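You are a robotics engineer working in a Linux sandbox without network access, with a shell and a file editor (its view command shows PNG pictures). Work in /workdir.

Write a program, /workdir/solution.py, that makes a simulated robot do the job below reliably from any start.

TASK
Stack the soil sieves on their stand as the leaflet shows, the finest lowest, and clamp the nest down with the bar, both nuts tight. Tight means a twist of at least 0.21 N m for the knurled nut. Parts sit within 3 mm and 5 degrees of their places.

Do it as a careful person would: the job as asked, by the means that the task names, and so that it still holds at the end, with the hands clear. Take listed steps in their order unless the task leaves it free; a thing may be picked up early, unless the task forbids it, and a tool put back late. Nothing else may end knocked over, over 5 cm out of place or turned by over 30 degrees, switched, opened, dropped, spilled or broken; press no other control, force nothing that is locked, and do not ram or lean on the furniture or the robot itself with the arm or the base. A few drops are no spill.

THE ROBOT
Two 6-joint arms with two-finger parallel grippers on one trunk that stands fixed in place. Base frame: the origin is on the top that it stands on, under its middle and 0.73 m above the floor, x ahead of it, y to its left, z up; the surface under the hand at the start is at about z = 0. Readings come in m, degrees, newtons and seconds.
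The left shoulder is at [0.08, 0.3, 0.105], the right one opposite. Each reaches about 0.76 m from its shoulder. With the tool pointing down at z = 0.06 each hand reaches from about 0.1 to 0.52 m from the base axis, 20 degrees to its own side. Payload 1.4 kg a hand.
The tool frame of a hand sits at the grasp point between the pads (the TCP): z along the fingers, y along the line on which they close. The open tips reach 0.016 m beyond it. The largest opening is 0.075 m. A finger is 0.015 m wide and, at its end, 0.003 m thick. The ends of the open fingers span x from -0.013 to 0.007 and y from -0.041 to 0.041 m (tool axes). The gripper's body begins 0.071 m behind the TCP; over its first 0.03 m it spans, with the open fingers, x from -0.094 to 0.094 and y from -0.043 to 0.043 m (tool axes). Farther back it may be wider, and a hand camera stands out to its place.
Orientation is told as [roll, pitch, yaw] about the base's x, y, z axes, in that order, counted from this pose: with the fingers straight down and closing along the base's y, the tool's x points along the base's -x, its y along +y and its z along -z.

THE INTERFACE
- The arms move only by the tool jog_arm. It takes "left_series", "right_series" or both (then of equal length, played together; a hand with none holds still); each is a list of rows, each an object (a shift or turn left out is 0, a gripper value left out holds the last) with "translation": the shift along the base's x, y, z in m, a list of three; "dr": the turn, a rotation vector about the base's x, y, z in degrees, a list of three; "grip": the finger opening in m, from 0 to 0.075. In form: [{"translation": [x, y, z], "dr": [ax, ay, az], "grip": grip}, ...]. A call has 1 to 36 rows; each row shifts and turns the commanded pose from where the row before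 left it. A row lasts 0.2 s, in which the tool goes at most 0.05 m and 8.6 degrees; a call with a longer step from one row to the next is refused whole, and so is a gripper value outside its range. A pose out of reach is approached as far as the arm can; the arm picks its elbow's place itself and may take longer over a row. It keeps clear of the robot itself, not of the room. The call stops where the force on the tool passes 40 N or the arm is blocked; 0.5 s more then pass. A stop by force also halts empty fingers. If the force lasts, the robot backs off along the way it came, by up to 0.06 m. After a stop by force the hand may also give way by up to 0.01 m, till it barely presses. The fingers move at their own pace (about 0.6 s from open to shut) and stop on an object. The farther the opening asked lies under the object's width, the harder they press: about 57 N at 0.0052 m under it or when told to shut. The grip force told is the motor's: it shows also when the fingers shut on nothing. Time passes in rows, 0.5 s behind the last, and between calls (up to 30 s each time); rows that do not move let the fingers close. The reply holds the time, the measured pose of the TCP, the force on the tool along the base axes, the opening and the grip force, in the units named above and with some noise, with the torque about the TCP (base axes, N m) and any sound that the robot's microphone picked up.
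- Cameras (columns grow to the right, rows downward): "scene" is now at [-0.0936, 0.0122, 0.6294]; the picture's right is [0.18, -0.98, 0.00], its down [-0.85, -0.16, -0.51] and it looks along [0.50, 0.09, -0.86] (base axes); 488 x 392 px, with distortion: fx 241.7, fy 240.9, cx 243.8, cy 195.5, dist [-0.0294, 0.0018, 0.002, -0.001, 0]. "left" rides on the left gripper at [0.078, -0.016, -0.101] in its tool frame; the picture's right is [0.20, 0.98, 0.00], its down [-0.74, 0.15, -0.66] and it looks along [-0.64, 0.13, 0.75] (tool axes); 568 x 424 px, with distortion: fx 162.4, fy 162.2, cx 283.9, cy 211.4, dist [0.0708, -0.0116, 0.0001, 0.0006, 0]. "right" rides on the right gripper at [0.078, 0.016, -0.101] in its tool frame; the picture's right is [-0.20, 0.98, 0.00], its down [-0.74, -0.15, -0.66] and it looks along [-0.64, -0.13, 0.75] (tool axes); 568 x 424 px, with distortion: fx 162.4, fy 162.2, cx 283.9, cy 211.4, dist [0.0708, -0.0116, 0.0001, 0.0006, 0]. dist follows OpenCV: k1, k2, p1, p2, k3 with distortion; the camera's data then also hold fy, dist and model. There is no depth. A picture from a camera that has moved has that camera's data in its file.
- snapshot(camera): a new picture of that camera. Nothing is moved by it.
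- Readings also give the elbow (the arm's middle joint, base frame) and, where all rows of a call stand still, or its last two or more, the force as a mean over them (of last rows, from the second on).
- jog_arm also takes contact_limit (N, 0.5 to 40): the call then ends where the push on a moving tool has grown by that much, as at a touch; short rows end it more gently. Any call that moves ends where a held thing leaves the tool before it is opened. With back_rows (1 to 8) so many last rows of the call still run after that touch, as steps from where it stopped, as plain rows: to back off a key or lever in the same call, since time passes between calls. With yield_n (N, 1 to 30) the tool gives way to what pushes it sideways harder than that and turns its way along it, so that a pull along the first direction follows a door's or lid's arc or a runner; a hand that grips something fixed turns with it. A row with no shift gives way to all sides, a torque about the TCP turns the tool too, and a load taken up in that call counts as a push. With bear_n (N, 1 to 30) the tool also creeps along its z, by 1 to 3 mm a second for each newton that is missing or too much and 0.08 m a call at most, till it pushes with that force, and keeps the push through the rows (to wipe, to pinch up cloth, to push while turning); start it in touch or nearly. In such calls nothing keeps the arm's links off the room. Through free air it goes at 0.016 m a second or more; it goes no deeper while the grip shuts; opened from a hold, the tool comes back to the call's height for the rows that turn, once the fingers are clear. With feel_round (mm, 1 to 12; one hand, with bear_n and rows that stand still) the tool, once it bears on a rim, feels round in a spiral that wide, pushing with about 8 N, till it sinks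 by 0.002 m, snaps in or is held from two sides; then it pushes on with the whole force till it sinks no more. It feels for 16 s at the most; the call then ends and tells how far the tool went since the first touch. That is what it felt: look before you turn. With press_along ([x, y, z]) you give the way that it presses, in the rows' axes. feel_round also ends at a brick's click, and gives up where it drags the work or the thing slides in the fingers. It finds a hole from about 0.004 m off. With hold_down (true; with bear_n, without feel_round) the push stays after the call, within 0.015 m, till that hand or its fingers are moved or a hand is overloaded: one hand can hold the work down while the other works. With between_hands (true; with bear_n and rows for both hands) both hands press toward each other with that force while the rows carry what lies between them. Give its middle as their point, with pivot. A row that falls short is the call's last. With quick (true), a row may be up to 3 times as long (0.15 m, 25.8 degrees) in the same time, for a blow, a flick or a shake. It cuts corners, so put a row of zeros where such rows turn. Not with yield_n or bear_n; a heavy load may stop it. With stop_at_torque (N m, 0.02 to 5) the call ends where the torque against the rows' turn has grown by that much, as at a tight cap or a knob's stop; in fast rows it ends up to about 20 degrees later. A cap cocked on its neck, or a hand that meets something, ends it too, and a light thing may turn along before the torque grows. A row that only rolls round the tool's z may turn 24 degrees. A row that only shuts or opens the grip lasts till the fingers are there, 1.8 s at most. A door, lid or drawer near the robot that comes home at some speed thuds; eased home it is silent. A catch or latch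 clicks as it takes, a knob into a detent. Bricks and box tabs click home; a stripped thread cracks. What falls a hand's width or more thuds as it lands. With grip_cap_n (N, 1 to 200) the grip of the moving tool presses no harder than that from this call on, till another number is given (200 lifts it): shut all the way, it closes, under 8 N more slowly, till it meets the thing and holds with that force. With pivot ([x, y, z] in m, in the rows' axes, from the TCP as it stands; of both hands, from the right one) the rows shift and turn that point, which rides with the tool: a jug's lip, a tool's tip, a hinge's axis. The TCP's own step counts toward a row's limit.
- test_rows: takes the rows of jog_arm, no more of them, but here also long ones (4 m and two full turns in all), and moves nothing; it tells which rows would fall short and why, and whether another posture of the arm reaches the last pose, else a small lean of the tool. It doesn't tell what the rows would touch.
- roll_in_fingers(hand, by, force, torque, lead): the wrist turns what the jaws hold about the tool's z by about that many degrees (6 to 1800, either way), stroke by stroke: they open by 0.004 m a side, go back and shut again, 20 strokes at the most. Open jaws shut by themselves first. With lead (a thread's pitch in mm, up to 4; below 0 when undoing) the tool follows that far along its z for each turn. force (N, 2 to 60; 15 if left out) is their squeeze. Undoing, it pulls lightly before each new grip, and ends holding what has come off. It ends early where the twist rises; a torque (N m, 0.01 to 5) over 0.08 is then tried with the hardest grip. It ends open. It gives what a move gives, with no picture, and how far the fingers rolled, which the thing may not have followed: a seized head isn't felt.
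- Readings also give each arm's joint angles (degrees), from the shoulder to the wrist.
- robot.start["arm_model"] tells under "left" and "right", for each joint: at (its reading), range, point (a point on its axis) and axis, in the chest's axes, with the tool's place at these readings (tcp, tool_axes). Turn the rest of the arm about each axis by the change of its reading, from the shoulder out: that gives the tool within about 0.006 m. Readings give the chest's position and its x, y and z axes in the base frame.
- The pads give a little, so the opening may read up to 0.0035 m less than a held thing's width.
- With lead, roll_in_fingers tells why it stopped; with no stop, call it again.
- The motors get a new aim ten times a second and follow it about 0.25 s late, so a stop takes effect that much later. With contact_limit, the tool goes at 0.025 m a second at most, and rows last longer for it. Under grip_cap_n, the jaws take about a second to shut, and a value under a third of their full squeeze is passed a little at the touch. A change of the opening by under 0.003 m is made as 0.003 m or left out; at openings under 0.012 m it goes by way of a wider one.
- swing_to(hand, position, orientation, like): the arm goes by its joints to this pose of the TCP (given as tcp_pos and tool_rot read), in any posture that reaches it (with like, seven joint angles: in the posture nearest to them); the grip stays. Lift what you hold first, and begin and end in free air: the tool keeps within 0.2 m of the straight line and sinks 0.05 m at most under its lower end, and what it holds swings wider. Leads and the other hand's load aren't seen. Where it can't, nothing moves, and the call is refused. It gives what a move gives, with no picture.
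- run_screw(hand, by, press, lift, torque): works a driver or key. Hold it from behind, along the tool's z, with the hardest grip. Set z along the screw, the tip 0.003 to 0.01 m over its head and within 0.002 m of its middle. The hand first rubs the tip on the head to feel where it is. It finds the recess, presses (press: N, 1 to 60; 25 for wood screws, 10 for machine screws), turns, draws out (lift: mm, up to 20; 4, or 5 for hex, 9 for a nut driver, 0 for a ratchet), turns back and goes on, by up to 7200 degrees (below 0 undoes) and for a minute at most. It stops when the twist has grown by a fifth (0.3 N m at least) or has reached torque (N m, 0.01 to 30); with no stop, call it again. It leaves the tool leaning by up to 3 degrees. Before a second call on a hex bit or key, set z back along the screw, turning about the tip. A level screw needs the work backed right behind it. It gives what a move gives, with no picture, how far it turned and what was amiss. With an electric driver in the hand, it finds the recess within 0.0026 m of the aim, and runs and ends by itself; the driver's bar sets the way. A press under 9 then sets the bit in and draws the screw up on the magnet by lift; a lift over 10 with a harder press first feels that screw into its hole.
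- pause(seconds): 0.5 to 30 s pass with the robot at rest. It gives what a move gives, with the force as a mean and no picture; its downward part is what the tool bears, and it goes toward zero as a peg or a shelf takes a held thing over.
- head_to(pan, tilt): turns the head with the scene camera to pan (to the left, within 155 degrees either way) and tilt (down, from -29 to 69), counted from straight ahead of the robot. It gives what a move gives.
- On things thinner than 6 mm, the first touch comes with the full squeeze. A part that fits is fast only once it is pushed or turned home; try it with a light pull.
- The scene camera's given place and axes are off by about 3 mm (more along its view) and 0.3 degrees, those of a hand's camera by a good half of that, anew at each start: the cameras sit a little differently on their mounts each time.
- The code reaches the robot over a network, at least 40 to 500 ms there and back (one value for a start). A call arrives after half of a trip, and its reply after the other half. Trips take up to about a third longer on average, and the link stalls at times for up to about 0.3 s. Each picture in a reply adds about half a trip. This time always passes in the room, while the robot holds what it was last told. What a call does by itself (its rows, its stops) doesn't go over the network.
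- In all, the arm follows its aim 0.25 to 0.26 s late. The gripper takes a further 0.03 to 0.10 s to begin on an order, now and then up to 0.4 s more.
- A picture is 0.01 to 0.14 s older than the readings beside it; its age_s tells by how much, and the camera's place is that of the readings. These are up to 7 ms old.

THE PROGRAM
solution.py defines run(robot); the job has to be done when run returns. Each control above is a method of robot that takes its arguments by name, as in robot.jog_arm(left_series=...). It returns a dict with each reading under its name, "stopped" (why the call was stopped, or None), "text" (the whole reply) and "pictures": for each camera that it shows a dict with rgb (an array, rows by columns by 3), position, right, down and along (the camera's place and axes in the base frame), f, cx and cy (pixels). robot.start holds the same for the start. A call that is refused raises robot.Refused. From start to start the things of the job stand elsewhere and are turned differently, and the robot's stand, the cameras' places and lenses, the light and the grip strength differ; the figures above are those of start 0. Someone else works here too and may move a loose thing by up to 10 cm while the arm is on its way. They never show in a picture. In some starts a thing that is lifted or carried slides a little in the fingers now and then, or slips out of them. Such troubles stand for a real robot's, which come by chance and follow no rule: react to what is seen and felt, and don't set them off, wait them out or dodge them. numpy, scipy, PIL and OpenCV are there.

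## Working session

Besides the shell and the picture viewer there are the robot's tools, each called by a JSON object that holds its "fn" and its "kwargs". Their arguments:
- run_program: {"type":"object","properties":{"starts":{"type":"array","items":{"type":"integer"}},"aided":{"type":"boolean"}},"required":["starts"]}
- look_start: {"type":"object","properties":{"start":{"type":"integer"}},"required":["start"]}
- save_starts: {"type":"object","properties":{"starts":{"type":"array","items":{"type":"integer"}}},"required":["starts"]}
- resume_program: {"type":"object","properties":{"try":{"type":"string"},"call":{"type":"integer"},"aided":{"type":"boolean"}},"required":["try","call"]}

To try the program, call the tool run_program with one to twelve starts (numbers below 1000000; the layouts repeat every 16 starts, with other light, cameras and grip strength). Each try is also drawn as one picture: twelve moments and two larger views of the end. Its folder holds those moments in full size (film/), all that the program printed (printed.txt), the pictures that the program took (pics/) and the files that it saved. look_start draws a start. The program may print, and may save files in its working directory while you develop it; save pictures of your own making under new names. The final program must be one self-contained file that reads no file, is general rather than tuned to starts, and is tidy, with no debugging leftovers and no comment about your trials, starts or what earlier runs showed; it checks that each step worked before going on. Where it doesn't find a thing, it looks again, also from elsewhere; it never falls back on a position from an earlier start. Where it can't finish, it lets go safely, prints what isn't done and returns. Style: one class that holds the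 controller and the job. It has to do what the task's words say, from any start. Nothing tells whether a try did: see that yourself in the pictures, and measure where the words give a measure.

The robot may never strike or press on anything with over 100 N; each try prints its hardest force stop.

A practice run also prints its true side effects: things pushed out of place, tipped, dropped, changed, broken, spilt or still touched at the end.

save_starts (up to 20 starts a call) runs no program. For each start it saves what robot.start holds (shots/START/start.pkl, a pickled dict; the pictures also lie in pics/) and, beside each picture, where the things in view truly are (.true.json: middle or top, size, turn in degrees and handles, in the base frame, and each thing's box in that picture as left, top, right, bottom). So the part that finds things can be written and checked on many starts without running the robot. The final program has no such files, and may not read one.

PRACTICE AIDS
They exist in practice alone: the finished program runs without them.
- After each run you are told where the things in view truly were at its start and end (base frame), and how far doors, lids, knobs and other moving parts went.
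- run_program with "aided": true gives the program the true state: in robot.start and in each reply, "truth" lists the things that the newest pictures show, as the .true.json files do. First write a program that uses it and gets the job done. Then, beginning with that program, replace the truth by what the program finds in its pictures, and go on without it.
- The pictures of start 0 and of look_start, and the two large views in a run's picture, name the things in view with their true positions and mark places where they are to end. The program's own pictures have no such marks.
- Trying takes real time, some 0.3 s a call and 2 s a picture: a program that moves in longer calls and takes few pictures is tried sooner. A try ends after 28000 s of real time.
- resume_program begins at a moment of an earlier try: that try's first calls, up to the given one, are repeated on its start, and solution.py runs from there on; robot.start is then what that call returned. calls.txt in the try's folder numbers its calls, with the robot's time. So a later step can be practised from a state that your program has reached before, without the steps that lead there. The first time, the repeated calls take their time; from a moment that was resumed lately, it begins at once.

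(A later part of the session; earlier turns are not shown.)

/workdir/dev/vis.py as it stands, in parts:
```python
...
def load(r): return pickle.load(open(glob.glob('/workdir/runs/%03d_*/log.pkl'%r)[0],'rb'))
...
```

```bash
cd /workdir; cat dev/vis.py; cat dev/lay.py; python3 dev/lay.py
```

```text
import numpy as np, cv2, pickle, glob
from types import SimpleNamespace as Rec
from scipy.spatial.transform import Rotation as Rot
from base import *
def frame(p=(0,0,0),R=np.eye(3)):
    T=np.eye(4);T[:3,:3]=R;T[:3,3]=p;return T
inv=np.linalg.inv
def app(T,P): return np.asarray(P)@T[:3,:3].T+T[:3,3]
def view_of(p):
    R=Rot.from_matrix(np.array([p['right'],p['down'],p['along']]).T).as_matrix()
    rgb=p['rgb'].astype(np.float32)
    return Rec(pose=frame(p['position'],R),K=np.array([[p['f'],0,p['cx']],[0,p['fy'],p['cy']],[0,0,1]]),dist=np.array(p['dist'],float),
               rgb=rgb,fine=cv2.GaussianBlur(rgb,(0,0),.6),soft=cv2.GaussianBlur(rgb,(0,0),1.3),hidden=np.zeros(rgb.shape[:2],bool))
def proj(v,P):
    z=np.maximum(P[...,2],1e-3);x=P[...,0]/z;y=P[...,1]/z;r=np.minimum(x*x+y*y,5)
    k1,k2,p1,p2,k3=v.dist;k=1+r*(k1+r*(k2+r*k3))
    return np.stack([v.K[0,0]*(x*k+2*p1*x*y+p2*(r+2*x*x))+v.K[0,2],v.K[1,1]*(y*k+p1*(r+2*y*y)+2*p2*x*y)+v.K[1,2]],-1)
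def rays(v,uv):
    x=cv2.undistortPointsIter(np.asarray(uv,float).reshape(-1,1,2),v.K,v.dist,None,None,(3,20,1e-9))[:,0]
    return np.c_[x,np.ones(len(x))]
def pick(im,uv):
    uv=uv.astype(np.float32)
    return cv2.remap(im,uv[...,0],uv[...,1],cv2.INTER_LINEAR,borderMode=cv2.BORDER_REPLICATE)
# red, green, blue, and 1 for bare metal
COL=dict(table=(140,140,140,0),plate=(215,210,195,0),black=(48,48,48,0),hole=(10,10,10,0),steel=(170,170,165,1),pan=(210,208,200,0),lid=(225,222,210,0),blue=(35,70,160,0),green=(25,110,50,0),yellow=(200,165,30,0),red=(170,40,35,0),mesh=(125,123,118,0))
def lathe(prof,mats,xy=(0,0)):
    if isinstance(mats,str): mats=[mats]*(len(prof)-1)
    return [('wall' if a[0]==b[0] else 'disc',xy,a,b,m) for a,b,m in zip(prof,prof[1:],mats)]
def cast(bodies,dirs):
    n=len(dirs);T=np.full(n,9.);C=np.tile(np.array(COL['table'],float),(n,1));F=np.full(n,-1)
    def hit(t,ok,col,shade,i):
        ok=ok&(t>0)&(t<T)
        if ok.any(): T[ok]=t[ok];C[ok]=np.array(col)*[shade,shade,shade,1];F[ok]=i
    with np.errstate(all='ignore'):
      for bi,(shape,pose) in enumerate(bodies):
        o=inv(pose)[:3,3];d=dirs@pose[:3,:3];A=(d[:,:2]**2).sum(1)
        for i,(k,xy,a,b,m) in enumerate(shape):
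            q=o[:2]-xy;i=bi*1000+i*4
            if k=='disc':
                t=(a[1]-o[2])/d[:,2];r=np.hypot(*(q+t[:,None]*d[:,:2]).T)
                hit(t,(r>=min(a[0],b[0]))&(r<=max(a[0],b[0])),COL[m],1,i)
            elif k=='wall':
                B=d[:,:2]@q;s=np.sqrt(B*B-A*(q@q-a[0]**2))
                for j,t in enumerate([(-B-s)/A,(-B+s)/A]):
                    z=o[2]+t*d[:,2];hit(t,(z>=min(a[1],b[1]))&(z<=max(a[1],b[1])),COL[m],(.85,.75)[j],i+j)
            else:
                t0=(np.array(a)-o)/d;t1=(np.array(b)-o)/d;lo=np.minimum(t0,t1);t=lo.max(1);ok=t<np.maximum(t0,t1).min(1)
                for j in range(3): hit(t,ok&(lo[:,j]==t),COL[m],(.8,.8,1)[j],i+j)
    return T,C,F
def edges(shape,o,step,counts=None):
    P=[];D=[];seen=set();N=[]
    def count(length,at,least):
        k=counts[len(N)] if counts else int(np.clip(length/(step*np.linalg.norm(at-o)),least,120));N.append(k);return k
    def line(a,b):
        a=np.array(a,float);b=np.array(b,float);k=count(np.linalg.norm(b-a),(a+b)/2,1);s=(np.arange(k)+.5)/k;P.append(a+s[:,None]*(b-a));D.append(np.tile((b-a)/np.linalg.norm(b-a),(k,1)))
    for k,xy,a,b,m in shape:
        if k=='box':
            for ax in range(3):
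                for i in range(4):
                    p=np.array([(a,b)[i&1][(ax+1)%3],(a,b)[i>>1][(ax+2)%3]]);u=np.zeros(3);v=np.zeros(3)
                    u[[(ax+1)%3,(ax+2)%3]]=p;v[:]=u;u[ax]=a[ax];v[ax]=b[ax];line(u,v)
            continue
        for r,z in (a,b):
            if r>0 and (xy,r,z) not in seen:
                seen.add((xy,r,z));n=count(6.28*r,np.array([*xy,z]),10);t=np.arange(n)*2*np.pi/n
                P.append(np.c_[xy[0]+r*np.cos(t),xy[1]+r*np.sin(t),np.full(n,z)]);D.append(np.c_[-np.sin(t),np.cos(t),t*0])
        if k=='wall':
            q=o[:2]-xy;ph=np.arctan2(q[1],q[0]);w=np.arccos(min(1,a[0]/np.hypot(*q)))
            for t in (ph-w,ph+w):
                c=np.array(xy)+a[0]*np.array([np.cos(t),np.sin(t)]);line([*c,a[1]],[*c,b[1]])
    return np.vstack(P),np.vstack(D),N
def outline(v,shape,T,others=(),px=3):
    o=inv(T)[:3,3];P,D,N=edges(shape,o,px/v.K[0,0]);Pc=app(T,P);uv=proj(v,Pc);tg=proj(v,app(T,P+1e-4*D))-uv
    nm=np.c_[-tg[:,1],tg[:,0]]/np.maximum(np.linalg.norm(tg,axis=1),1e-12)[:,None]
    H,W=v.hidden.shape;ok=(uv>3).all(1)&(uv<[W-4,H-4]).all(1)&(Pc[:,2]>.01)
    ok&=~v.hidden[np.clip(uv[:,1].astype(int),0,H-1),np.clip(uv[:,0].astype(int),0,W-1)]
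    i=np.flatnonzero(ok);bodies=[(shape,T),*others];n=len(i)
    if n:
        L=np.linalg.norm(Pc[i],axis=1)
        t,C,F=cast(bodies,np.vstack([Pc[i]/L[:,None],rays(v,np.vstack([uv[i]+.6*nm[i],uv[i]-.6*nm[i]]))]))
        d=C[n:2*n,:3]-C[2*n:,:3];metal=(C[n:2*n,3]+C[2*n:,3]>0)&(np.linalg.norm(d,axis=1)<120)
        k=(t[:n]>L-.0006)&(F[n:2*n]!=F[2*n:])&(metal|(np.linalg.norm(d,axis=1)>20))
        i=i[k];d=d[k];metal=metal[k]
        chroma=d-d.mean(1,keepdims=True);hue=np.linalg.norm(chroma,axis=1)>45;d=np.where(hue[:,None],chroma,d);metal&=~hue;d[metal]=1
        size=np.linalg.norm(d,axis=1);d/=size[:,None];size[metal]=40
    else: d=np.zeros((0,3));metal=np.zeros(0,bool);size=np.zeros(0)
    return Rec(i=i,N=N,P=P[i],uv=uv[i],nm=nm[i],d=d,metal=metal,w=np.clip(size/80,.3,1))
def snap(v,e,rng):
    s=np.arange(-rng-1,rng+1.01,.25);V=(pick(v.fine,e.uv[:,None]+s[None,:,None]*e.nm[:,None])*e.d[:,None]).sum(2)
    G=V[:,4:]-V[:,:-4];s=s[2:-2];G=np.where(e.metal[:,None],abs(G),G)
    pk=(G[:,1:-1]>=G[:,2:])&(G[:,1:-1]>G[:,:-2]);S=np.where(pk,np.clip(G[:,1:-1],0,30)*np.exp(-.5*(s[1:-1]/(rng*.6))**2),0)
    j=S.argmax(1)+1;a=np.arange(len(j));g=G[a,j];off=s[j]+.125*(G[a,j-1]-G[a,j+1])/np.minimum(G[a,j-1]-2*g+G[a,j+1],-1e-6)
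    w=np.clip((g-3)/12,0,1)*(S.max(1)>0)
    return np.where(w>0,off,0),w
def moved(T,x): return frame(T[:3,3]+x[:3],Rot.from_rotvec(x[3:]).as_matrix()@T[:3,:3])
def twist(T,T0): return np.r_[T[:3,3]-T0[:3,3],Rot.from_matrix(T[:3,:3]@T0[:3,:3].T).as_rotvec()]
def refine(v,shape,T,T0,cov,others=(),rngs=(3,2,1.5)):
    prior=inv(cov)
    for rng in rngs:
        e=outline(v,shape,T,others)
        if len(e.P)<8: return Rec(pose=T,cov=cov,score=0,n=0,far=0)
        off,w0=snap(v,e,rng);goal=e.uv+off[:,None]*e.nm
        for it in range(4):
            Pc=app(T,e.P);uv=proj(v,Pc);r=((goal-uv)*e.nm).sum(1)
            g=np.stack([((proj(v,Pc+d)-uv)*e.nm).sum(1)/1e-5 for d in np.eye(3)*1e-5],1)
            J=np.c_[g,np.cross(Pc-T[:3,3],g)];w=w0*e.w/(1+(r/(rng*.3))**2)/.7**2
            H=J.T@(J*w[:,None])+prior;T=moved(T,np.linalg.solve(H,J.T@(w*r)-prior@twist(T,T0)))
    x=twist(T,T0)
    return Rec(pose=T,cov=inv(H),info=H-prior,score=(e.w*w0*np.exp(-.5*(r/.7)**2)).sum()/e.w.sum(),n=e.w.sum(),far=np.sqrt(x@prior@x))
def search(v,shape,T0,cov,others=(),n=1500,seed=0):
    rng=np.random.default_rng(seed);e=outline(v,shape,T0,others,5)
    if len(e.P)<8: return [T0]
    k=rng.permutation(len(e.P))[:160];P=(e.P[k]@T0[:3,:3].T);Lc=np.linalg.cholesky(cov)
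    def score(Z):
        X=Z@Lc.T;uv=proj(v,P@Rot.from_rotvec(X[:,3:]).as_matrix().transpose(0,2,1)+(T0[:3,3]+X[:,:3])[:,None])
        g=((pick(v.soft,uv+1.5*e.nm[k])-pick(v.soft,uv-1.5*e.nm[k]))*e.d[k]).sum(2);g=np.where(e.metal[k],abs(g)*.6,g)
        return np.tanh(g/(40*e.w[k]))@e.w[k]/e.w[k].sum()-.003*(Z*Z).sum(1)
    Z=rng.normal(size=(n,6))*1.1;Z[0]=0;S=score(Z);top=np.argsort(-S)[:24];Z=Z[top];S=S[top]
    for sg in (.5,.35,.25,.18,.12,.08,.05):
        Y=Z[:,None]+sg*rng.normal(size=(len(Z),30,6));Y[:,0]=Z;SS=score(Y.reshape(-1,6)).reshape(len(Z),-1)
        Z=Y[np.arange(len(Z)),SS.argmax(1)];S=SS.max(1)
    return [moved(T0,Lc@z) for z in Z[np.argsort(-S)[:3]]]
def fit(v,shape,T0,cov,others=()):
    return max((refine(v,shape,T,T0,cov,others) for T in search(v,shape,T0,cov,others)),key=lambda f:f.score-.003*f.far**2 if f.n else -1)
def skew(a): return np.array([[0,-a[2],a[1]],[a[2],0,-a[0]],[-a[1],a[0],0]])
def lever(a):
    A=np.eye(6);A[:3,3:]=-skew(a);return A
def armcov(T0,mm=6,deg=3.5):
    A=lever(T0[:3,3]-np.array([0,-.008,.126]));return A@np.diag([(mm/1e3)**2]*3+[np.radians(deg)**2]*3)@A.T
FINGER=[(.012,0,.003,.008,-.004),(.016,0,.003,-.002,-.005),(-.015,0,.0075,.009,-.028),(-.056,0,.026,.009,-.095),(-.07,0,.026,.01,-.097)]
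def gmask(v):
    h=v.name;w=v.last[h+'_gripper_width'];T=inv(v.pose)@frame(v.last[h+'_tcp_pos'],rot_of(v.last[h+'_tool_rot']))
    m=np.zeros(v.hidden.shape,np.uint8)
    blocks=[[(x,s*(w/2+y),z) for z,y0,y1,x0,x1 in part for x in (x0,x1) for y in (y0,y1)] for s in (-1,1) for part in (FINGER[:3],FINGER[2:])]
    blocks+=[[(x,y,z) for x in (.01,-.097) for y in (-.045,.045) for z in (-.064,-.09)],[(x,y,z) for x in (-.015,-.05) for y in (-.03,.03) for z in (-.09,-.17)]]
    for b in blocks: cv2.fillConvexPoly(m,cv2.convexHull(proj(v,app(T,b)).round().astype(np.int32)),1)
    v.hidden=cv2.dilate(m,cv2.getStructuringElement(cv2.MORPH_ELLIPSE,(9,9)))>0
def load(r): return pickle.load(open(glob.glob('/workdir/runs/%03d_*/log.pkl'%r)[0],'rb'))
def picof(L,i):
    v=view_of(list(L[i][2]['pictures'].values())[0]);v.name=list(L[i][2]['pictures'])[0];v.last=L[i][2].get('last',L[i][2])
    if v.name!='scene': gmask(v)
    return v
def joint(vs,Ts,make,dims,free,rngs=(2,1.5,1.5)):
    from scipy.optimize import least_squares
    for rng in rngs:
        E=[outline(v,make(dims),T) for v,T in zip(vs,Ts)];M=[snap(v,e,rng) for v,e in zip(vs,E)]
        def res(x):
            sh=make({**dims,**dict(zip(free,x))});out=[]
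            for k,(v,T,e,(off,w)) in enumerate(zip(vs,Ts,E,M)):
                dx=x[len(free)+6*k:][:6];T1=moved(T,dx);P=edges(sh,inv(T1)[:3,3],0,e.N)[0]
                out+=[(((proj(v,app(T1,P[e.i]))-e.uv)*e.nm).sum(1)-off)*w*e.w,dx*[100,100,100,30,30,30]]
            return np.concatenate(out+[(x[:len(free)]-[dims[k] for k in free])*300])
        r=least_squares(res,np.r_[[dims[k] for k in free],np.zeros(6*len(vs))],loss='cauchy',f_scale=max(.3,rng/5),x_scale=1e-3,max_nfev=6)
        dims={**dims,**dict(zip(free,r.x))};Ts=[moved(T,r.x[len(free)+6*k:][:6]) for k,T in enumerate(Ts)]
    print({k:round(float(dims[k])*1000,2) for k in free},'mad',np.median(abs(r.fun)))
    return dims,Ts
def draw(vs,Ts,shape,O=400,cols=4):
    ims=[]
    for v,T in zip(vs,Ts):
        uv=outline(v,shape,T).uv
        c=(uv.min(0)+uv.max(0))/2;S=(uv.max(0)-uv.min(0)).max()+20;k=O/S
        im=cv2.warpAffine(v.rgb.astype(np.uint8),np.array([[-k,0,O/2+k*c[0]],[0,-k,O/2+k*c[1]]]),(O,O),flags=cv2.INTER_CUBIC)
        for a in uv: cv2.circle(im,tuple(np.round(O/2-k*(a-c)).astype(int).tolist()),1,(255,0,255),-1)
        ims.append(im)
    while len(ims)%cols: ims.append(ims[0]*0)
    cv2.imwrite('/workdir/dev/sheet.png',np.vstack([np.hstack(ims[i:i+cols]) for i in range(0,len(ims),cols)])[:,:,::-1])
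def err(v,W,T):
    E=W@inv(T)@inv(v.pose);t=np.array(v.last[v.name+'_tcp_pos'])
    return ((app(E,t)-t)*1000).round(1),Rot.from_matrix(E[:3,:3]).as_rotvec(degrees=True).round(1)
import json,glob,pickle,cv2,numpy as np,sys
ims=[]
for s in range(16):
    T={}
    for c in ['scene','left','right']:
        for t in json.load(open(f'shots/{s}/pics/000_{c}.true.json'))['things']:
            T[(t['name'],tuple(t['centre']))]=t
    st=pickle.load(open(f'shots/{s}/start.pkl','rb'))
    print('---',s,st['head pan, tilt'],st['left_tcp_pos'],st['right_tcp_pos'],st['pictures']['scene']['position'],st['pictures']['scene']['f'],st['chest position'])
    for k,t in sorted(T.items()): print('   ',t['name'],t['centre'],t['size'],t['yaw'],t['foot_top_z'])
    ims.append(st['pictures']['scene']['rgb'])
for k in range(4):
    g=np.vstack([np.hstack([cv2.resize(ims[k*4+i*2+j],None,fx=2,fy=2,interpolation=cv2.INTER_CUBIC) for j in range(2)]) for i in range(2)])
    cv2.imwrite(f'dev/scene{k}.png',g[:,:,::-1])
--- 0 [10.4, 59.2] [0.3998, 0.2978, 0.1151] [0.3992, -0.2978, 0.1309] [-0.0936  0.0122  0.6294] 241.7 [-0.0001, 0.0001, 0.1049]
    blue sieve [0.183, 0.515, 0.018] [0.1, 0.1, 0.035] -82.0 [0.0, 0.035]
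    clamp bar [0.501, 0.517, 0.008] [0.192, 0.038, 0.016] -153.0 [0.0, 0.016]
    green sieve [0.264, -0.362, 0.018] [0.1, 0.1, 0.035] 160.0 [0.0, 0.035]
    knurled nut [0.386, -0.397, 0.01] [0.032, 0.032, 0.02] -16.0 [0.0, 0.02]
    knurled nut [0.623, -0.271, 0.01] [0.032, 0.032, 0.02] -139.0 [0.0, 0.02]
    red sieve [0.18, -0.127, 0.018] [0.1, 0.1, 0.035] -139.0 [0.0, 0.035]
    sieve leaflet [0.624, 0.101, 0.133] [0.42, 0.193, 0.265] -90.0 [0.0, 0.265]
    sieve lid [0.156, 0.194, 0.017] [0.1, 0.1, 0.033] 94.0 [0.0, 0.033]
    sieve pan [0.417, -0.164, 0.015] [0.1, 0.1, 0.03] -86.0 [0.0, 0.03]
    sieve stand [0.378, 0.066, 0.096] [0.2, 0.135, 0.191] 110.0 [0.0, 0.191]
    soil bag packet [0.64, -0.4, 0.025] [0.16, 0.11, 0.05] -86.0 [0.0, 0.05]
    yellow sieve [0.407, 0.345, 0.018] [0.1, 0.1, 0.035] -102.0 [0.0, 0.035]
--- 1 [-8.5, 56.7] [0.3974, 0.2973, 0.1325] [0.3986, -0.2979, 0.131] [-0.0906 -0.0104  0.6325] 249.6 [0.0, -0.0002, 0.105]
    blue sieve [0.465, 0.389, 0.018] [0.1, 0.1, 0.035] 46.0 [0.0, 0.035]
    clamp bar [0.21, 0.127, 0.008] [0.192, 0.038, 0.016] -177.0 [0.0, 0.016]
    green sieve [0.245, -0.514, 0.018] [0.1, 0.1, 0.035] 92.0 [0.0, 0.035]
    knurled nut [0.414, -0.539, 0.01] [0.032, 0.032, 0.02] 101.0 [0.0, 0.02]
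    knurled nut [0.45, -0.453, 0.01] [0.032, 0.032, 0.02] 92.0 [0.0, 0.02]
    red sieve [0.246, -0.3, 0.018] [0.1, 0.1, 0.035] 92.0 [0.0, 0.035]
    sieve leaflet [0.619, -0.144, 0.133] [0.42, 0.193, 0.265] -91.0 [0.0, 0.265]
    sieve lid [0.124, -0.074, 0.017] [0.1, 0.1, 0.033] -95.0 [0.0, 0.033]
    sieve pan [0.43, -0.332, 0.015] [0.1, 0.1, 0.03] -105.0 [0.0, 0.03]
    sieve stand [0.384, -0.078, 0.096] [0.2, 0.135, 0.191] 99.0 [0.0, 0.191]
    soil bag packet [0.64, -0.6, 0.025] [0.16, 0.11, 0.05] -86.0 [0.0, 0.05]
    yellow sieve [0.473, 0.174, 0.018] [0.1, 0.1, 0.035] -111.0 [0.0, 0.035]
--- 2 [-3.5, 57.4] [0.3988, 0.2975, 0.1317] [0.3982, -0.2969, 0.1309] [-0.0906 -0.0042  0.6316] 215.4 [0.0001, 0.0, 0.1049]
    blue sieve [0.287, 0.361, 0.018] [0.1, 0.1, 0.035] -77.0 [0.0, 0.035]
    clamp bar [0.525, 0.39, 0.008] [0.192, 0.038, 0.016] -161.0 [0.0, 0.016]
    green sieve [0.403, -0.509, 0.018] [0.1, 0.1, 0.035] -119.0 [0.0, 0.035]
    knurled nut [0.328, -0.373, 0.01] [0.032, 0.032, 0.02] 149.0 [0.0, 0.02]
    knurled nut [0.532, -0.209, 0.01] [0.032, 0.032, 0.02] 11.0 [0.0, 0.02]
    red sieve [0.19, -0.219, 0.018] [0.1, 0.1, 0.035] -102.0 [0.0, 0.035]
    sieve leaflet [0.611, 0.068, 0.133] [0.42, 0.193, 0.265] -90.0 [0.0, 0.265]
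    sieve lid [0.225, 0.152, 0.017] [0.1, 0.1, 0.033] -81.0 [0.0, 0.033]
    sieve pan [0.416, -0.244, 0.015] [0.1, 0.1, 0.03] -87.0 [0.0, 0.03]
    sieve stand [0.28, -0.013, 0.096] [0.2, 0.135, 0.191] -176.0 [0.0, 0.191]
    soil bag packet [0.64, -0.5, 0.025] [0.16, 0.11, 0.05] -86.0 [0.0, 0.05]
    yellow sieve [0.396, 0.222, 0.018] [0.1, 0.1, 0.035] -90.0 [0.0, 0.035]
--- 3 [-5.1, 58.3] [0.3985, 0.2978, 0.1322] [0.3987, -0.2976, 0.1311] [-0.0917 -0.0062  0.6305] 266.2 [-0.0001, 0.0001, 0.105]
    blue sieve [0.252, 0.295, 0.018] [0.1, 0.1, 0.035] -147.0 [0.0, 0.035]
    clamp bar [0.579, 0.342, 0.008] [0.192, 0.038, 0.016] -148.0 [0.0, 0.016]
    green sieve [0.24, -0.359, 0.018] [0.1, 0.1, 0.035] -7.0 [0.0, 0.035]
    knurled nut [0.301, -0.487, 0.01] [0.032, 0.032, 0.02] 52.0 [0.0, 0.02]
    knurled nut [0.392, -0.301, 0.01] [0.032, 0.032, 0.02] -9.0 [0.0, 0.02]
    red sieve [0.156, -0.201, 0.018] [0.1, 0.1, 0.035] 7.0 [0.0, 0.035]
    sieve leaflet [0.613, -0.03, 0.133] [0.42, 0.193, 0.265] -89.0 [0.0, 0.265]
    sieve lid [0.18, 0.133, 0.017] [0.1, 0.1, 0.033] 23.0 [0.0, 0.033]
    sieve pan [0.407, -0.205, 0.015] [0.1, 0.1, 0.03] -7.0 [0.0, 0.03]
    sieve stand [0.248, -0.031, 0.096] [0.2, 0.135, 0.191] 9.0 [0.0, 0.191]
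    soil bag packet [0.64, -0.5, 0.025] [0.16, 0.11, 0.05] -86.0 [0.0, 0.05]
    yellow sieve [0.42, 0.145, 0.018] [0.1, 0.1, 0.035] 67.0 [0.0, 0.035]
--- 4 [-14.3, 59.1] [0.399, 0.2974, 0.1329] [0.2367, -0.4977, 0.1315] [-0.0944 -0.0168  0.6296] 266.3 [0.0001, -0.0002, 0.1049]
    blue sieve [0.215, 0.238, 0.018] [0.1, 0.1, 0.035] -92.0 [0.0, 0.035]
    clamp bar [0.531, 0.288, 0.008] [0.192, 0.038, 0.016] -29.0 [0.0, 0.016]
    green sieve [0.16, -0.44, 0.018] [0.1, 0.1, 0.035] 81.0 [0.0, 0.035]
    knurled nut [0.289, -0.466, 0.01] [0.032, 0.032, 0.02] -65.0 [0.0, 0.02]
    knurled nut [0.354, -0.527, 0.01] [0.032, 0.032, 0.02] 152.0 [0.0, 0.02]
    red sieve [0.334, -0.305, 0.018] [0.1, 0.1, 0.035] -141.0 [0.0, 0.035]
    sieve leaflet [0.611, -0.03, 0.133] [0.42, 0.193, 0.265] -90.0 [0.0, 0.265]
    sieve lid [0.257, 0.084, 0.017] [0.1, 0.1, 0.033] 145.0 [0.0, 0.033]
    sieve pan [0.614, -0.427, 0.015] [0.1, 0.1, 0.03] 154.0 [0.0, 0.03]
    sieve stand [0.357, -0.117, 0.096] [0.2, 0.135, 0.191] 11.0 [0.0, 0.191]
    soil bag packet [0.64, -0.6, 0.025] [0.16, 0.11, 0.05] -86.0 [0.0, 0.05]
    yellow sieve [0.432, 0.094, 0.018] [0.1, 0.1, 0.035] 100.0 [0.0, 0.035]
--- 5 [2.5, 60.1] [0.3973, 0.2973, 0.133] [0.399, -0.2975, 0.1312] [-0.0936  0.0029  0.6284] 241.5 [-0.0, -0.0001, 0.105]
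    blue sieve [0.255, 0.407, 0.018] [0.1, 0.1, 0.035] -90.0 [0.0, 0.035]
    clamp bar [0.406, 0.534, 0.008] [0.192, 0.038, 0.016] 9.0 [0.0, 0.016]
    green sieve [0.254, -0.317, 0.018] [0.1, 0.1, 0.035] -178.0 [0.0, 0.035]
    knurled nut [0.534, -0.45, 0.01] [0.032, 0.032, 0.02] -95.0 [0.0, 0.02]
    red sieve [0.183, -0.133, 0.018] [0.1, 0.1, 0.035] 18.0 [0.0, 0.035]
    sieve leaflet [0.611, -0.029, 0.133] [0.42, 0.193, 0.265] -91.0 [0.0, 0.265]
    sieve lid [0.249, 0.219, 0.017] [0.1, 0.1, 0.033] -90.0 [0.0, 0.033]
    sieve pan [0.423, -0.318, 0.015] [0.1, 0.1, 0.03] -96.0 [0.0, 0.03]
    sieve stand [0.296, 0.039, 0.096] [0.2, 0.135, 0.191] -17.0 [0.0, 0.191]
    soil bag packet [0.64, -0.45, 0.025] [0.16, 0.11, 0.05] -86.0 [0.0, 0.05]
    yellow sieve [0.419, 0.225, 0.018] [0.1, 0.1, 0.035] -81.0 [0.0, 0.035]
--- 6 [-1.4, 53.1] [0.3982, 0.2975, 0.1355] [0.3999, -0.298, 0.1309] [-0.086  -0.0018  0.6371] 224.9 [0.0, 0.0001, 0.1051]
    blue sieve [0.219, 0.348, 0.018] [0.1, 0.1, 0.035] -92.0 [0.0, 0.035]
    clamp bar [0.47, 0.364, 0.008] [0.192, 0.038, 0.016] 87.0 [0.0, 0.016]
    green sieve [0.228, -0.372, 0.018] [0.1, 0.1, 0.035] 120.0 [0.0, 0.035]
    knurled nut [0.434, -0.36, 0.01] [0.032, 0.032, 0.02] 94.0 [0.0, 0.02]
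    knurled nut [0.499, -0.35, 0.01] [0.032, 0.032, 0.02] -76.0 [0.0, 0.02]
    red sieve [0.273, -0.199, 0.018] [0.1, 0.1, 0.035] -73.0 [0.0, 0.035]
    sieve leaflet [0.624, -0.056, 0.133] [0.42, 0.193, 0.265] -90.0 [0.0, 0.265]
    sieve lid [0.251, 0.214, 0.017] [0.1, 0.1, 0.033] -168.0 [0.0, 0.033]
    sieve pan [0.437, -0.53, 0.015] [0.1, 0.1, 0.03] -44.0 [0.0, 0.03]
    sieve stand [0.39, -0.018, 0.096] [0.2, 0.135, 0.191] 90.0 [0.0, 0.191]
    soil bag packet [0.64, -0.5, 0.025] [0.16, 0.11, 0.05] -86.0 [0.0, 0.05]
    yellow sieve [0.391, 0.159, 0.018] [0.1, 0.1, 0.035] -87.0 [0.0, 0.035]
--- 7 [20.9, 64.8] [0.399, 0.2972, 0.1227] [0.3965, -0.2978, 0.1312] [-0.103   0.0218  0.6232] 223.0 [0.0001, -0.0, 0.1051]
    blue sieve [0.381, 0.58, 0.018] [0.1, 0.1, 0.035] -28.0 [0.0, 0.035]
    clamp bar [0.586, 0.594, 0.008] [0.192, 0.038, 0.016] 130.0 [0.0, 0.016]
    green sieve [0.171, -0.161, 0.018] [0.1, 0.1, 0.035] -98.0 [0.0, 0.035]
    knurled nut [0.368, -0.137, 0.01] [0.032, 0.032, 0.02] -99.0 [0.0, 0.02]
    knurled nut [0.607, -0.157, 0.01] [0.032, 0.032, 0.02] -112.0 [0.0, 0.02]
    red sieve [0.157, -0.01, 0.018] [0.1, 0.1, 0.035] 40.0 [0.0, 0.035]
    sieve leaflet [0.604, 0.096, 0.133] [0.42, 0.193, 0.265] -93.0 [0.0, 0.265]
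    sieve lid [0.281, 0.38, 0.017] [0.1, 0.1, 0.033] -108.0 [0.0, 0.033]
    sieve pan [0.406, -0.02, 0.015] [0.1, 0.1, 0.03] -12.0 [0.0, 0.03]
    sieve stand [0.247, 0.179, 0.096] [0.2, 0.135, 0.191] 17.0 [0.0, 0.191]
    soil bag packet [0.64, -0.3, 0.025] [0.16, 0.11, 0.05] -86.0 [0.0, 0.05]
    yellow sieve [0.422, 0.411, 0.018] [0.1, 0.1, 0.035] -82.0 [0.0, 0.035]
--- 8 [-2.8, 48.2] [0.3988, 0.2973, 0.1214] [0.398, -0.2976, 0.1313] [-0.0815 -0.0038  0.6435] 222.9 [-0.0001, 0.0001, 0.105]
    blue sieve [0.34, 0.426, 0.018] [0.1, 0.1, 0.035] -95.0 [0.0, 0.035]
    clamp bar [0.59, 0.326, 0.008] [0.192, 0.038, 0.016] 59.0 [0.0, 0.016]
    green sieve [0.218, -0.363, 0.018] [0.1, 0.1, 0.035] 23.0 [0.0, 0.035]
    knurled nut [0.383, -0.522, 0.01] [0.032, 0.032, 0.02] -45.0 [0.0, 0.02]
    knurled nut [0.412, -0.418, 0.01] [0.032, 0.032, 0.02] -125.0 [0.0, 0.02]
    red sieve [0.216, -0.171, 0.018] [0.1, 0.1, 0.035] -146.0 [0.0, 0.035]
    sieve leaflet [0.62, -0.039, 0.133] [0.42, 0.193, 0.265] -90.0 [0.0, 0.265]
    sieve lid [0.215, 0.197, 0.017] [0.1, 0.1, 0.033] -85.0 [0.0, 0.033]
    sieve pan [0.437, -0.199, 0.015] [0.1, 0.1, 0.03] -71.0 [0.0, 0.03]
    sieve stand [0.264, 0.003, 0.096] [0.2, 0.135, 0.191] 168.0 [0.0, 0.191]
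    soil bag packet [0.64, -0.5, 0.025] [0.16, 0.11, 0.05] -86.0 [0.0, 0.05]
    yellow sieve [0.375, 0.227, 0.018] [0.1, 0.1, 0.035] -71.0 [0.0, 0.035]
--- 9 [-2.9, 56.6] [0.3994, 0.2969, 0.1211] [0.3984, -0.2976, 0.131] [-0.0896 -0.0036  0.6327] 253.1 [0.0001, 0.0001, 0.1048]
    blue sieve [0.299, 0.362, 0.018] [0.1, 0.1, 0.035] -133.0 [0.0, 0.035]
    clamp bar [0.508, 0.307, 0.008] [0.192, 0.038, 0.016] 177.0 [0.0, 0.016]
    green sieve [0.279, -0.448, 0.018] [0.1, 0.1, 0.035] -28.0 [0.0, 0.035]
    knurled nut [0.511, -0.329, 0.01] [0.032, 0.032, 0.02] 77.0 [0.0, 0.02]
    knurled nut [0.546, -0.258, 0.01] [0.032, 0.032, 0.02] 133.0 [0.0, 0.02]
    red sieve [0.22, -0.229, 0.018] [0.1, 0.1, 0.035] 70.0 [0.0, 0.035]
    sieve leaflet [0.617, -0.004, 0.133] [0.42, 0.193, 0.265] -91.0 [0.0, 0.265]
    sieve lid [0.153, 0.022, 0.017] [0.1, 0.1, 0.033] 15.0 [0.0, 0.033]
    sieve pan [0.427, -0.19, 0.015] [0.1, 0.1, 0.03] -80.0 [0.0, 0.03]
    sieve stand [0.376, -0.019, 0.096] [0.2, 0.135, 0.191] 9.0 [0.0, 0.191]
    soil bag packet [0.64, -0.5, 0.025] [0.16, 0.11, 0.05] -86.0 [0.0, 0.05]
    yellow sieve [0.437, 0.134, 0.018] [0.1, 0.1, 0.035] 89.0 [0.0, 0.035]
--- 10 [-5.5, 55.2] [0.3977, 0.2974, 0.1366] [0.3988, -0.2976, 0.1308] [-0.0885 -0.0068  0.6344] 241.8 [0.0, -0.0, 0.105]
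    blue sieve [0.319, 0.347, 0.018] [0.1, 0.1, 0.035] -88.0 [0.0, 0.035]
    clamp bar [0.526, 0.444, 0.008] [0.192, 0.038, 0.016] -25.0 [0.0, 0.016]
    green sieve [0.225, -0.43, 0.018] [0.1, 0.1, 0.035] -20.0 [0.0, 0.035]
    knurled nut [0.138, -0.077, 0.01] [0.032, 0.032, 0.02] 147.0 [0.0, 0.02]
    knurled nut [0.445, -0.384, 0.01] [0.032, 0.032, 0.02] -12.0 [0.0, 0.02]
    red sieve [0.29, -0.229, 0.018] [0.1, 0.1, 0.035] 175.0 [0.0, 0.035]
    sieve leaflet [0.612, 0.011, 0.133] [0.42, 0.193, 0.265] -89.0 [0.0, 0.265]
    sieve lid [0.292, 0.18, 0.017] [0.1, 0.1, 0.033] -94.0 [0.0, 0.033]
    sieve pan [0.43, -0.172, 0.015] [0.1, 0.1, 0.03] -88.0 [0.0, 0.03]
    sieve stand [0.358, 0.014, 0.096] [0.2, 0.135, 0.191] -18.0 [0.0, 0.191]
    soil bag packet [0.64, -0.5, 0.025] [0.16, 0.11, 0.05] -86.0 [0.0, 0.05]
    yellow sieve [0.443, 0.207, 0.018] [0.1, 0.1, 0.035] -84.0 [0.0, 0.035]
--- 11 [3.9, 55.0] [0.3994, 0.2974, 0.1203] [0.3973, -0.2972, 0.132] [-0.0881  0.005   0.6346] 235.1 [-0.0001, 0.0, 0.105]
    blue sieve [0.338, 0.396, 0.018] [0.1, 0.1, 0.035] 1.0 [0.0, 0.035]
    clamp bar [0.536, 0.388, 0.008] [0.192, 0.038, 0.016] -69.0 [0.0, 0.016]
    green sieve [0.339, -0.359, 0.018] [0.1, 0.1, 0.035] -99.0 [0.0, 0.035]
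    knurled nut [0.489, -0.315, 0.01] [0.032, 0.032, 0.02] -127.0 [0.0, 0.02]
    knurled nut [0.607, -0.306, 0.01] [0.032, 0.032, 0.02] 14.0 [0.0, 0.02]
    red sieve [0.182, -0.189, 0.018] [0.1, 0.1, 0.035] 143.0 [0.0, 0.035]
    sieve leaflet [0.62, 0.026, 0.133] [0.42, 0.193, 0.265] -89.0 [0.0, 0.265]
    sieve lid [0.164, 0.039, 0.017] [0.1, 0.1, 0.033] -68.0 [0.0, 0.033]
    sieve pan [0.431, -0.224, 0.015] [0.1, 0.1, 0.03] -91.0 [0.0, 0.03]
    sieve stand [0.35, -0.032, 0.096] [0.2, 0.135, 0.191] 81.0 [0.0, 0.191]
    soil bag packet [0.64, -0.5, 0.025] [0.16, 0.11, 0.05] -86.0 [0.0, 0.05]
    yellow sieve [0.304, 0.152, 0.018] [0.1, 0.1, 0.035] -95.0 [0.0, 0.035]
--- 12 [5.1, 54.7] [0.3985, 0.2974, 0.1319] [0.3999, -0.2979, 0.1309] [-0.0879  0.0064  0.6349] 217.1 [0.0, 0.0002, 0.1049]
    blue sieve [0.304, 0.46, 0.018] [0.1, 0.1, 0.035] 5.0 [0.0, 0.035]
    clamp bar [0.558, 0.502, 0.008] [0.192, 0.038, 0.016] 50.0 [0.0, 0.016]
    green sieve [0.304, -0.364, 0.018] [0.1, 0.1, 0.035] -96.0 [0.0, 0.035]
    knurled nut [0.384, -0.095, 0.01] [0.032, 0.032, 0.02] 6.0 [0.0, 0.02]
    knurled nut [0.505, -0.373, 0.01] [0.032, 0.032, 0.02] 10.0 [0.0, 0.02]
    red sieve [0.182, -0.113, 0.018] [0.1, 0.1, 0.035] -135.0 [0.0, 0.035]
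    sieve leaflet [0.609, 0.08, 0.133] [0.42, 0.193, 0.265] -90.0 [0.0, 0.265]
    sieve lid [0.266, 0.27, 0.017] [0.1, 0.1, 0.033] -176.0 [0.0, 0.033]
    sieve pan [0.523, -0.243, 0.015] [0.1, 0.1, 0.03] 81.0 [0.0, 0.03]
    sieve stand [0.342, 0.072, 0.096] [0.2, 0.135, 0.191] -167.0 [0.0, 0.191]
    soil bag packet [0.64, -0.4, 0.025] [0.16, 0.11, 0.05] -86.0 [0.0, 0.05]
    yellow sieve [0.415, 0.285, 0.018] [0.1, 0.1, 0.035] -87.0 [0.0, 0.035]
--- 13 [3.5, 54.6] [0.399, 0.298, 0.1214] [0.3984, -0.2977, 0.1309] [-0.0877  0.0045  0.6351] 250.1 [-0.0001, -0.0001, 0.1049]
    blue sieve [0.341, 0.431, 0.018] [0.1, 0.1, 0.035] 95.0 [0.0, 0.035]
    clamp bar [0.533, 0.461, 0.008] [0.192, 0.038, 0.016] -176.0 [0.0, 0.016]
    green sieve [0.273, -0.333, 0.018] [0.1, 0.1, 0.035] 13.0 [0.0, 0.035]
    knurled nut [0.386, -0.274, 0.01] [0.032, 0.032, 0.02] -84.0 [0.0, 0.02]
    knurled nut [0.405, -0.396, 0.01] [0.032, 0.032, 0.02] -21.0 [0.0, 0.02]
    red sieve [0.272, -0.161, 0.018] [0.1, 0.1, 0.035] 112.0 [0.0, 0.035]
    sieve leaflet [0.621, 0.076, 0.133] [0.42, 0.193, 0.265] -91.0 [0.0, 0.265]
    sieve lid [0.249, 0.258, 0.017] [0.1, 0.1, 0.033] -125.0 [0.0, 0.033]
    sieve pan [0.426, -0.147, 0.015] [0.1, 0.1, 0.03] 90.0 [0.0, 0.03]
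    sieve stand [0.315, 0.048, 0.096] [0.2, 0.135, 0.191] 87.0 [0.0, 0.191]
    soil bag packet [0.64, -0.4, 0.025] [0.16, 0.11, 0.05] -86.0 [0.0, 0.05]
    yellow sieve [0.422, 0.228, 0.018] [0.1, 0.1, 0.035] -87.0 [0.0, 0.035]
--- 14 [-3.3, 53.4] [0.3977, 0.2983, 0.1202] [0.2323, -0.4981, 0.1313] [-0.0864 -0.0043  0.6366] 251.3 [-0.0, 0.0001, 0.105]
    blue sieve [0.186, 0.256, 0.018] [0.1, 0.1, 0.035] -66.0 [0.0, 0.035]
    clamp bar [0.534, 0.271, 0.008] [0.192, 0.038, 0.016] 164.0 [0.0, 0.016]
    green sieve [0.358, -0.55, 0.018] [0.1, 0.1, 0.035] 132.0 [0.0, 0.035]
    knurled nut [0.161, -0.402, 0.01] [0.032, 0.032, 0.02] -146.0 [0.0, 0.02]
    knurled nut [0.61, -0.356, 0.01] [0.032, 0.032, 0.02] 174.0 [0.0, 0.02]
    red sieve [0.201, -0.282, 0.018] [0.1, 0.1, 0.035] -30.0 [0.0, 0.035]
    sieve leaflet [0.614, -0.049, 0.133] [0.42, 0.193, 0.265] -89.0 [0.0, 0.265]
    sieve lid [0.146, -0.016, 0.017] [0.1, 0.1, 0.033] -173.0 [0.0, 0.033]
    sieve pan [0.422, -0.344, 0.015] [0.1, 0.1, 0.03] -147.0 [0.0, 0.03]
    sieve stand [0.331, -0.12, 0.096] [0.2, 0.135, 0.191] -7.0 [0.0, 0.191]
    soil bag packet [0.64, -0.6, 0.025] [0.16, 0.11, 0.05] -86.0 [0.0, 0.05]
    yellow sieve [0.292, 0.054, 0.018] [0.1, 0.1, 0.035] 84.0 [0.0, 0.035]
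--- 15 [-13.1, 55.6] [0.3997, 0.2973, 0.1189] [0.3991, -0.2974, 0.1307] [-0.0904 -0.0162  0.6339] 243.5 [0.0002, 0.0001, 0.105]
    blue sieve [0.128, 0.152, 0.018] [0.1, 0.1, 0.035] -71.0 [0.0, 0.035]
    clamp bar [0.367, 0.282, 0.008] [0.192, 0.038, 0.016] 76.0 [0.0, 0.016]
    green sieve [0.289, -0.585, 0.018] [0.1, 0.1, 0.035] -177.0 [0.0, 0.035]
    knurled nut [0.356, -0.307, 0.01] [0.032, 0.032, 0.02] 66.0 [0.0, 0.02]
    red sieve [0.218, -0.274, 0.018] [0.1, 0.1, 0.035] -83.0 [0.0, 0.035]
    sieve leaflet [0.615, -0.097, 0.133] [0.42, 0.193, 0.265] -89.0 [0.0, 0.265]
    sieve lid [0.134, -0.052, 0.017] [0.1, 0.1, 0.033] -152.0 [0.0, 0.033]
    sieve pan [0.474, -0.397, 0.015] [0.1, 0.1, 0.03] -163.0 [0.0, 0.03]
    sieve stand [0.388, -0.111, 0.096] [0.2, 0.135, 0.191] -106.0 [0.0, 0.191]
    soil bag packet [0.64, -0.6, 0.025] [0.16, 0.11, 0.05] -86.0 [0.0, 0.05]
    yellow sieve [0.345, 0.088, 0.018] [0.1, 0.1, 0.035] -60.0 [0.0, 0.035]
```

View /workdir/start0/pics/000_scene.png

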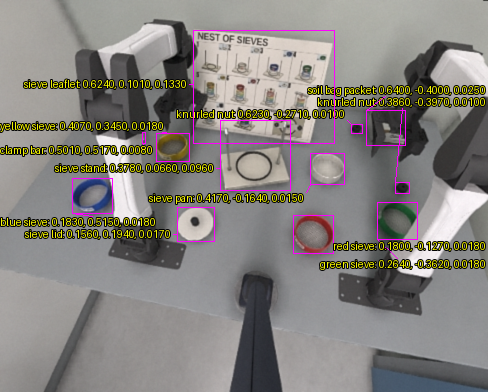

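```bash
cd /workdir; cat dev/m_parts.py dev/m_stand.py dev/cal2.py; cd dev; cat > t.py <<'E'
import pickle,cv2,numpy as np
ims=[]
for s in (2,9,13):
    L=pickle.load(open(f'/workdir/runs/006_start{s}/log.pkl','rb'))
    print(len(L),[(i,l[1].get('camera')) for i,l in enumerate(L) if l[0]=='snapshot' and l[1].get('camera')=='scene'])
    i=[i for i,l in enumerate(L) if l[0]=='snapshot' and l[1].get('camera')=='scene'][-1]
    ims.append(cv2.resize(L[i][2]['pictures']['scene']['rgb'],None,fx=2,fy=2,interpolation=cv2.INTER_CUBIC))
ims.append(ims[0]*0)
cv2.imwrite('sheet.png',np.vstack([np.hstack(ims[:2]),np.hstack(ims[2:])])[:,:,::-1])
E
python3 t.py
```

```text
from vis import *
import time,sys
def sieve(c): return lambda d: lathe([(d['rs'],0),(d['rs'],d['hs']),(.05,d['hs']),(.05,d['H']),(d['ri'],d['H']),(d['ri'],d['hm']),(d['rm'],d['hm']),(0,d['hm'])],[c]*6+['mesh'])
S=dict(rs=.046,hs=.007,H=.035,ri=.047,hm=.009,rm=.044)
pan=lambda d: lathe([(.05,d['z0']),(.05,.03),(d['ri'],.03),(d['ri'],d['hm']),(0,d['hm'])],'pan')
lid=lambda d: lathe([(d['rs'],0),(d['rs'],d['hs']),(.05,d['hs']),(.05,d['H']),(d['rk'],d['H']),(d['rk'],d['top']),(0,d['top'])],['lid']*4+['black']*2)
nut=lambda d: lathe([(d['r'],0),(d['r'],d['H']),(d['ri'],d['H']),(0,d['H'])],['black','black','hole'])
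def bar(d):
    sh=[('box',(0,0),(-.096,-d['b'],0),(.096,d['b'],d['H']),'steel')]
    for x,r in ((-d['x'],d['r']),(d['x'],d['r']),(0,d['rc'])): sh+=lathe([(r,d['H']+1e-5),(0,d['H']+1e-5)],'black' if x else 'steel',(x,0))
    return sh
J={'yellow':(sieve('yellow'),S,[.391,.159],0,[(4,12),(4,14),(5,27),(5,29),(5,37),(4,8)]),
'red':(sieve('red'),S,[.273,-.199],0,[(4,32),(4,34),(4,36),(5,20),(4,38)]),
'pan':(pan,dict(z0=0,ri=.047,hm=.003),[.437,-.53],0,[(4,28),(4,24)]),
'lid':(lid,dict(rs=.046,hs=.007,H=.011,rk=.01,top=.033),[.251,.214],0,[(4,8),(4,10),(5,27),(5,43),(5,25),(4,36),(5,20)]),
'nut':(nut,dict(r=.016,H=.02,ri=.004),[.434,-.36],0,[(4,24),(4,26)]),
'bar':(bar,dict(b=.019,H=.016,x=.078,r=.005,rc=.012),[.47,.364],87,[(4,2),(4,4),(4,12),(4,14),(5,25)])}
out=[]
for name in sys.argv[1:]:
    make,dims,xy,yaw,ids=J[name];W=frame([*xy,0],Rz(yaw));vs=[];Ts=[]
    for r,i in ids:
        v=picof(load(r),i);T0=inv(v.pose)@W;f=fit(v,make(dims),T0,armcov(T0))
        print(name,r,i,v.name,qread(v.last,v.name),*err(v,W,f.pose),round(f.score,2),round(f.n),round(f.far,1))
        vs.append(v);Ts.append(f.pose)
    dims,Ts=joint(vs,Ts,make,dims,list(dims),(2.5,2,1.5,1.5))
    draw(vs[:4],Ts[:4],make(dims),330);out.append(cv2.imread('sheet.png'))
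cv2.imwrite('sheet.png',np.vstack(out))
from vis import *
import time
def make(d):
    sh=[('box',(0,0),(-d['a'],-d['b'],d['f']),(d['a'],d['b'],d['h']),'plate')]
    sh+=lathe([(d['ri'],d['h']),(d['ri'],d['rh']),(d['ro'],d['rh']),(d['ro'],d['h'])],'black')
    for s in (-1,1): sh+=lathe([(d['rr'],d['h']+.008),(d['rr'],d['tb']),(d['rt'],d['tb']),(d['rt'],d['top']),(0,d['top'])],'steel',(s*d['rx'],0))
    return sh
dims=dict(a=.1,b=.0675,f=.001,h=.012,ri=.053,ro=.057,rh=.020,rr=.0045,rt=.004,tb=.176,top=.191,rx=.076)
W=frame([.39,-.018,0],Rz(90))
vs=[];Ts=[]
for r,ii in [(4,[12,14,18,20,38,40,42]),(5,[27,29,33,35,37,39,41,43,47])]:
    L=load(r)
    for i in ii:
        v=picof(L,i);T0=inv(v.pose)@W;t=time.time();f=fit(v,make(dims),T0,armcov(T0))
        print(r,i,v.name,qread(v.last,v.name),*err(v,W,f.pose),round(f.score,2),round(f.n),round(f.far,1),round(time.time()-t,2))
        vs.append(v);Ts.append(f.pose)
k=[2,3,5,7,8,9,10,11,12,13,15]
dims,T2=joint([vs[i] for i in k],[Ts[i] for i in k],make,dims,[d for d in dims if d not in('a',)])
for i,T in zip(k,T2): Ts[i]=T
k=(2,3,10,11,7,13,14,5)
draw([vs[i] for i in k],[Ts[i] for i in k],make(dims))
from vis import *
from scipy.optimize import least_squares
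D=pickle.load(open('cal.pkl','rb'))
def grav(q):
    a1=np.radians(q[1]);a2=np.radians(q[1]+q[2]-90-14);a3=np.radians(q[1]+q[2]+q[3]-180);b=np.radians(q[4])
    w=-np.sin(a3)*(.3+.7*np.cos(b));return np.array([np.sin(a1)+np.cos(a2)*.7+w*.3,np.cos(a2)+w*.4,w,-np.sin(b)*np.cos(a3)])
for s in D:
  for h in SG:
    R=D[s][h];W=D[s]['W']
    for model in ('off','off+mount','+grav','+back'):
        def pred(x,r):
            q=ik(h,r.tool[:3,3],r.tool[:3,:3]);dq=x[:6].copy()
            if model in('+grav','+back'): dq[1:5]+=x[15:19]*grav(q)
            if model=='+back': dq+=x[19:25]*np.sign(q-r.prev)
            C=frame(*fk(h,q+dq))@inv(r.tool)@r.cam
            if model!='off': C=C@frame(x[6:9]/1e3,Rot.from_rotvec(x[9:12],degrees=True).as_matrix())
            return inv(C)@W@frame([x[12]/1e3,x[13]/1e3,0],Rz(x[14]))
        def res(x):
            return np.concatenate([np.linalg.cholesky(inv(inv(r.info)+np.diag([.0003**2]*3+[.001**2]*3))).T@twist(r.T,pred(x,r)) for r in R]+[x/np.array([4]*6+[1.5]*3+[.2]*3+[.5,.5,.4]+[2]*4+[.5]*6)])
        o=least_squares(res,np.zeros(25),loss='soft_l1');x=o.x
        tw=[];
        for r in R:
            E=r.T@inv(pred(x,r));p=app(inv(r.cam),r.tool[:3,3]);tw.append(np.r_[(app(E,p)-p)*1e3,Rot.from_matrix(E[:3,:3]).as_rotvec(degrees=True)])
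        print(s,h,len(R),model,'rms',(np.median(np.abs(tw),0)*1.48).round(2),x[:6].round(1),x[6:12].round(1) if model!='off' else '',x[15:19].round(1) if model[0]=='+' else '',x[19:].round(2) if model=='+back' else '')
120 [(119, 'scene')]
120 [(119, 'scene')]
120 [(119, 'scene')]
```

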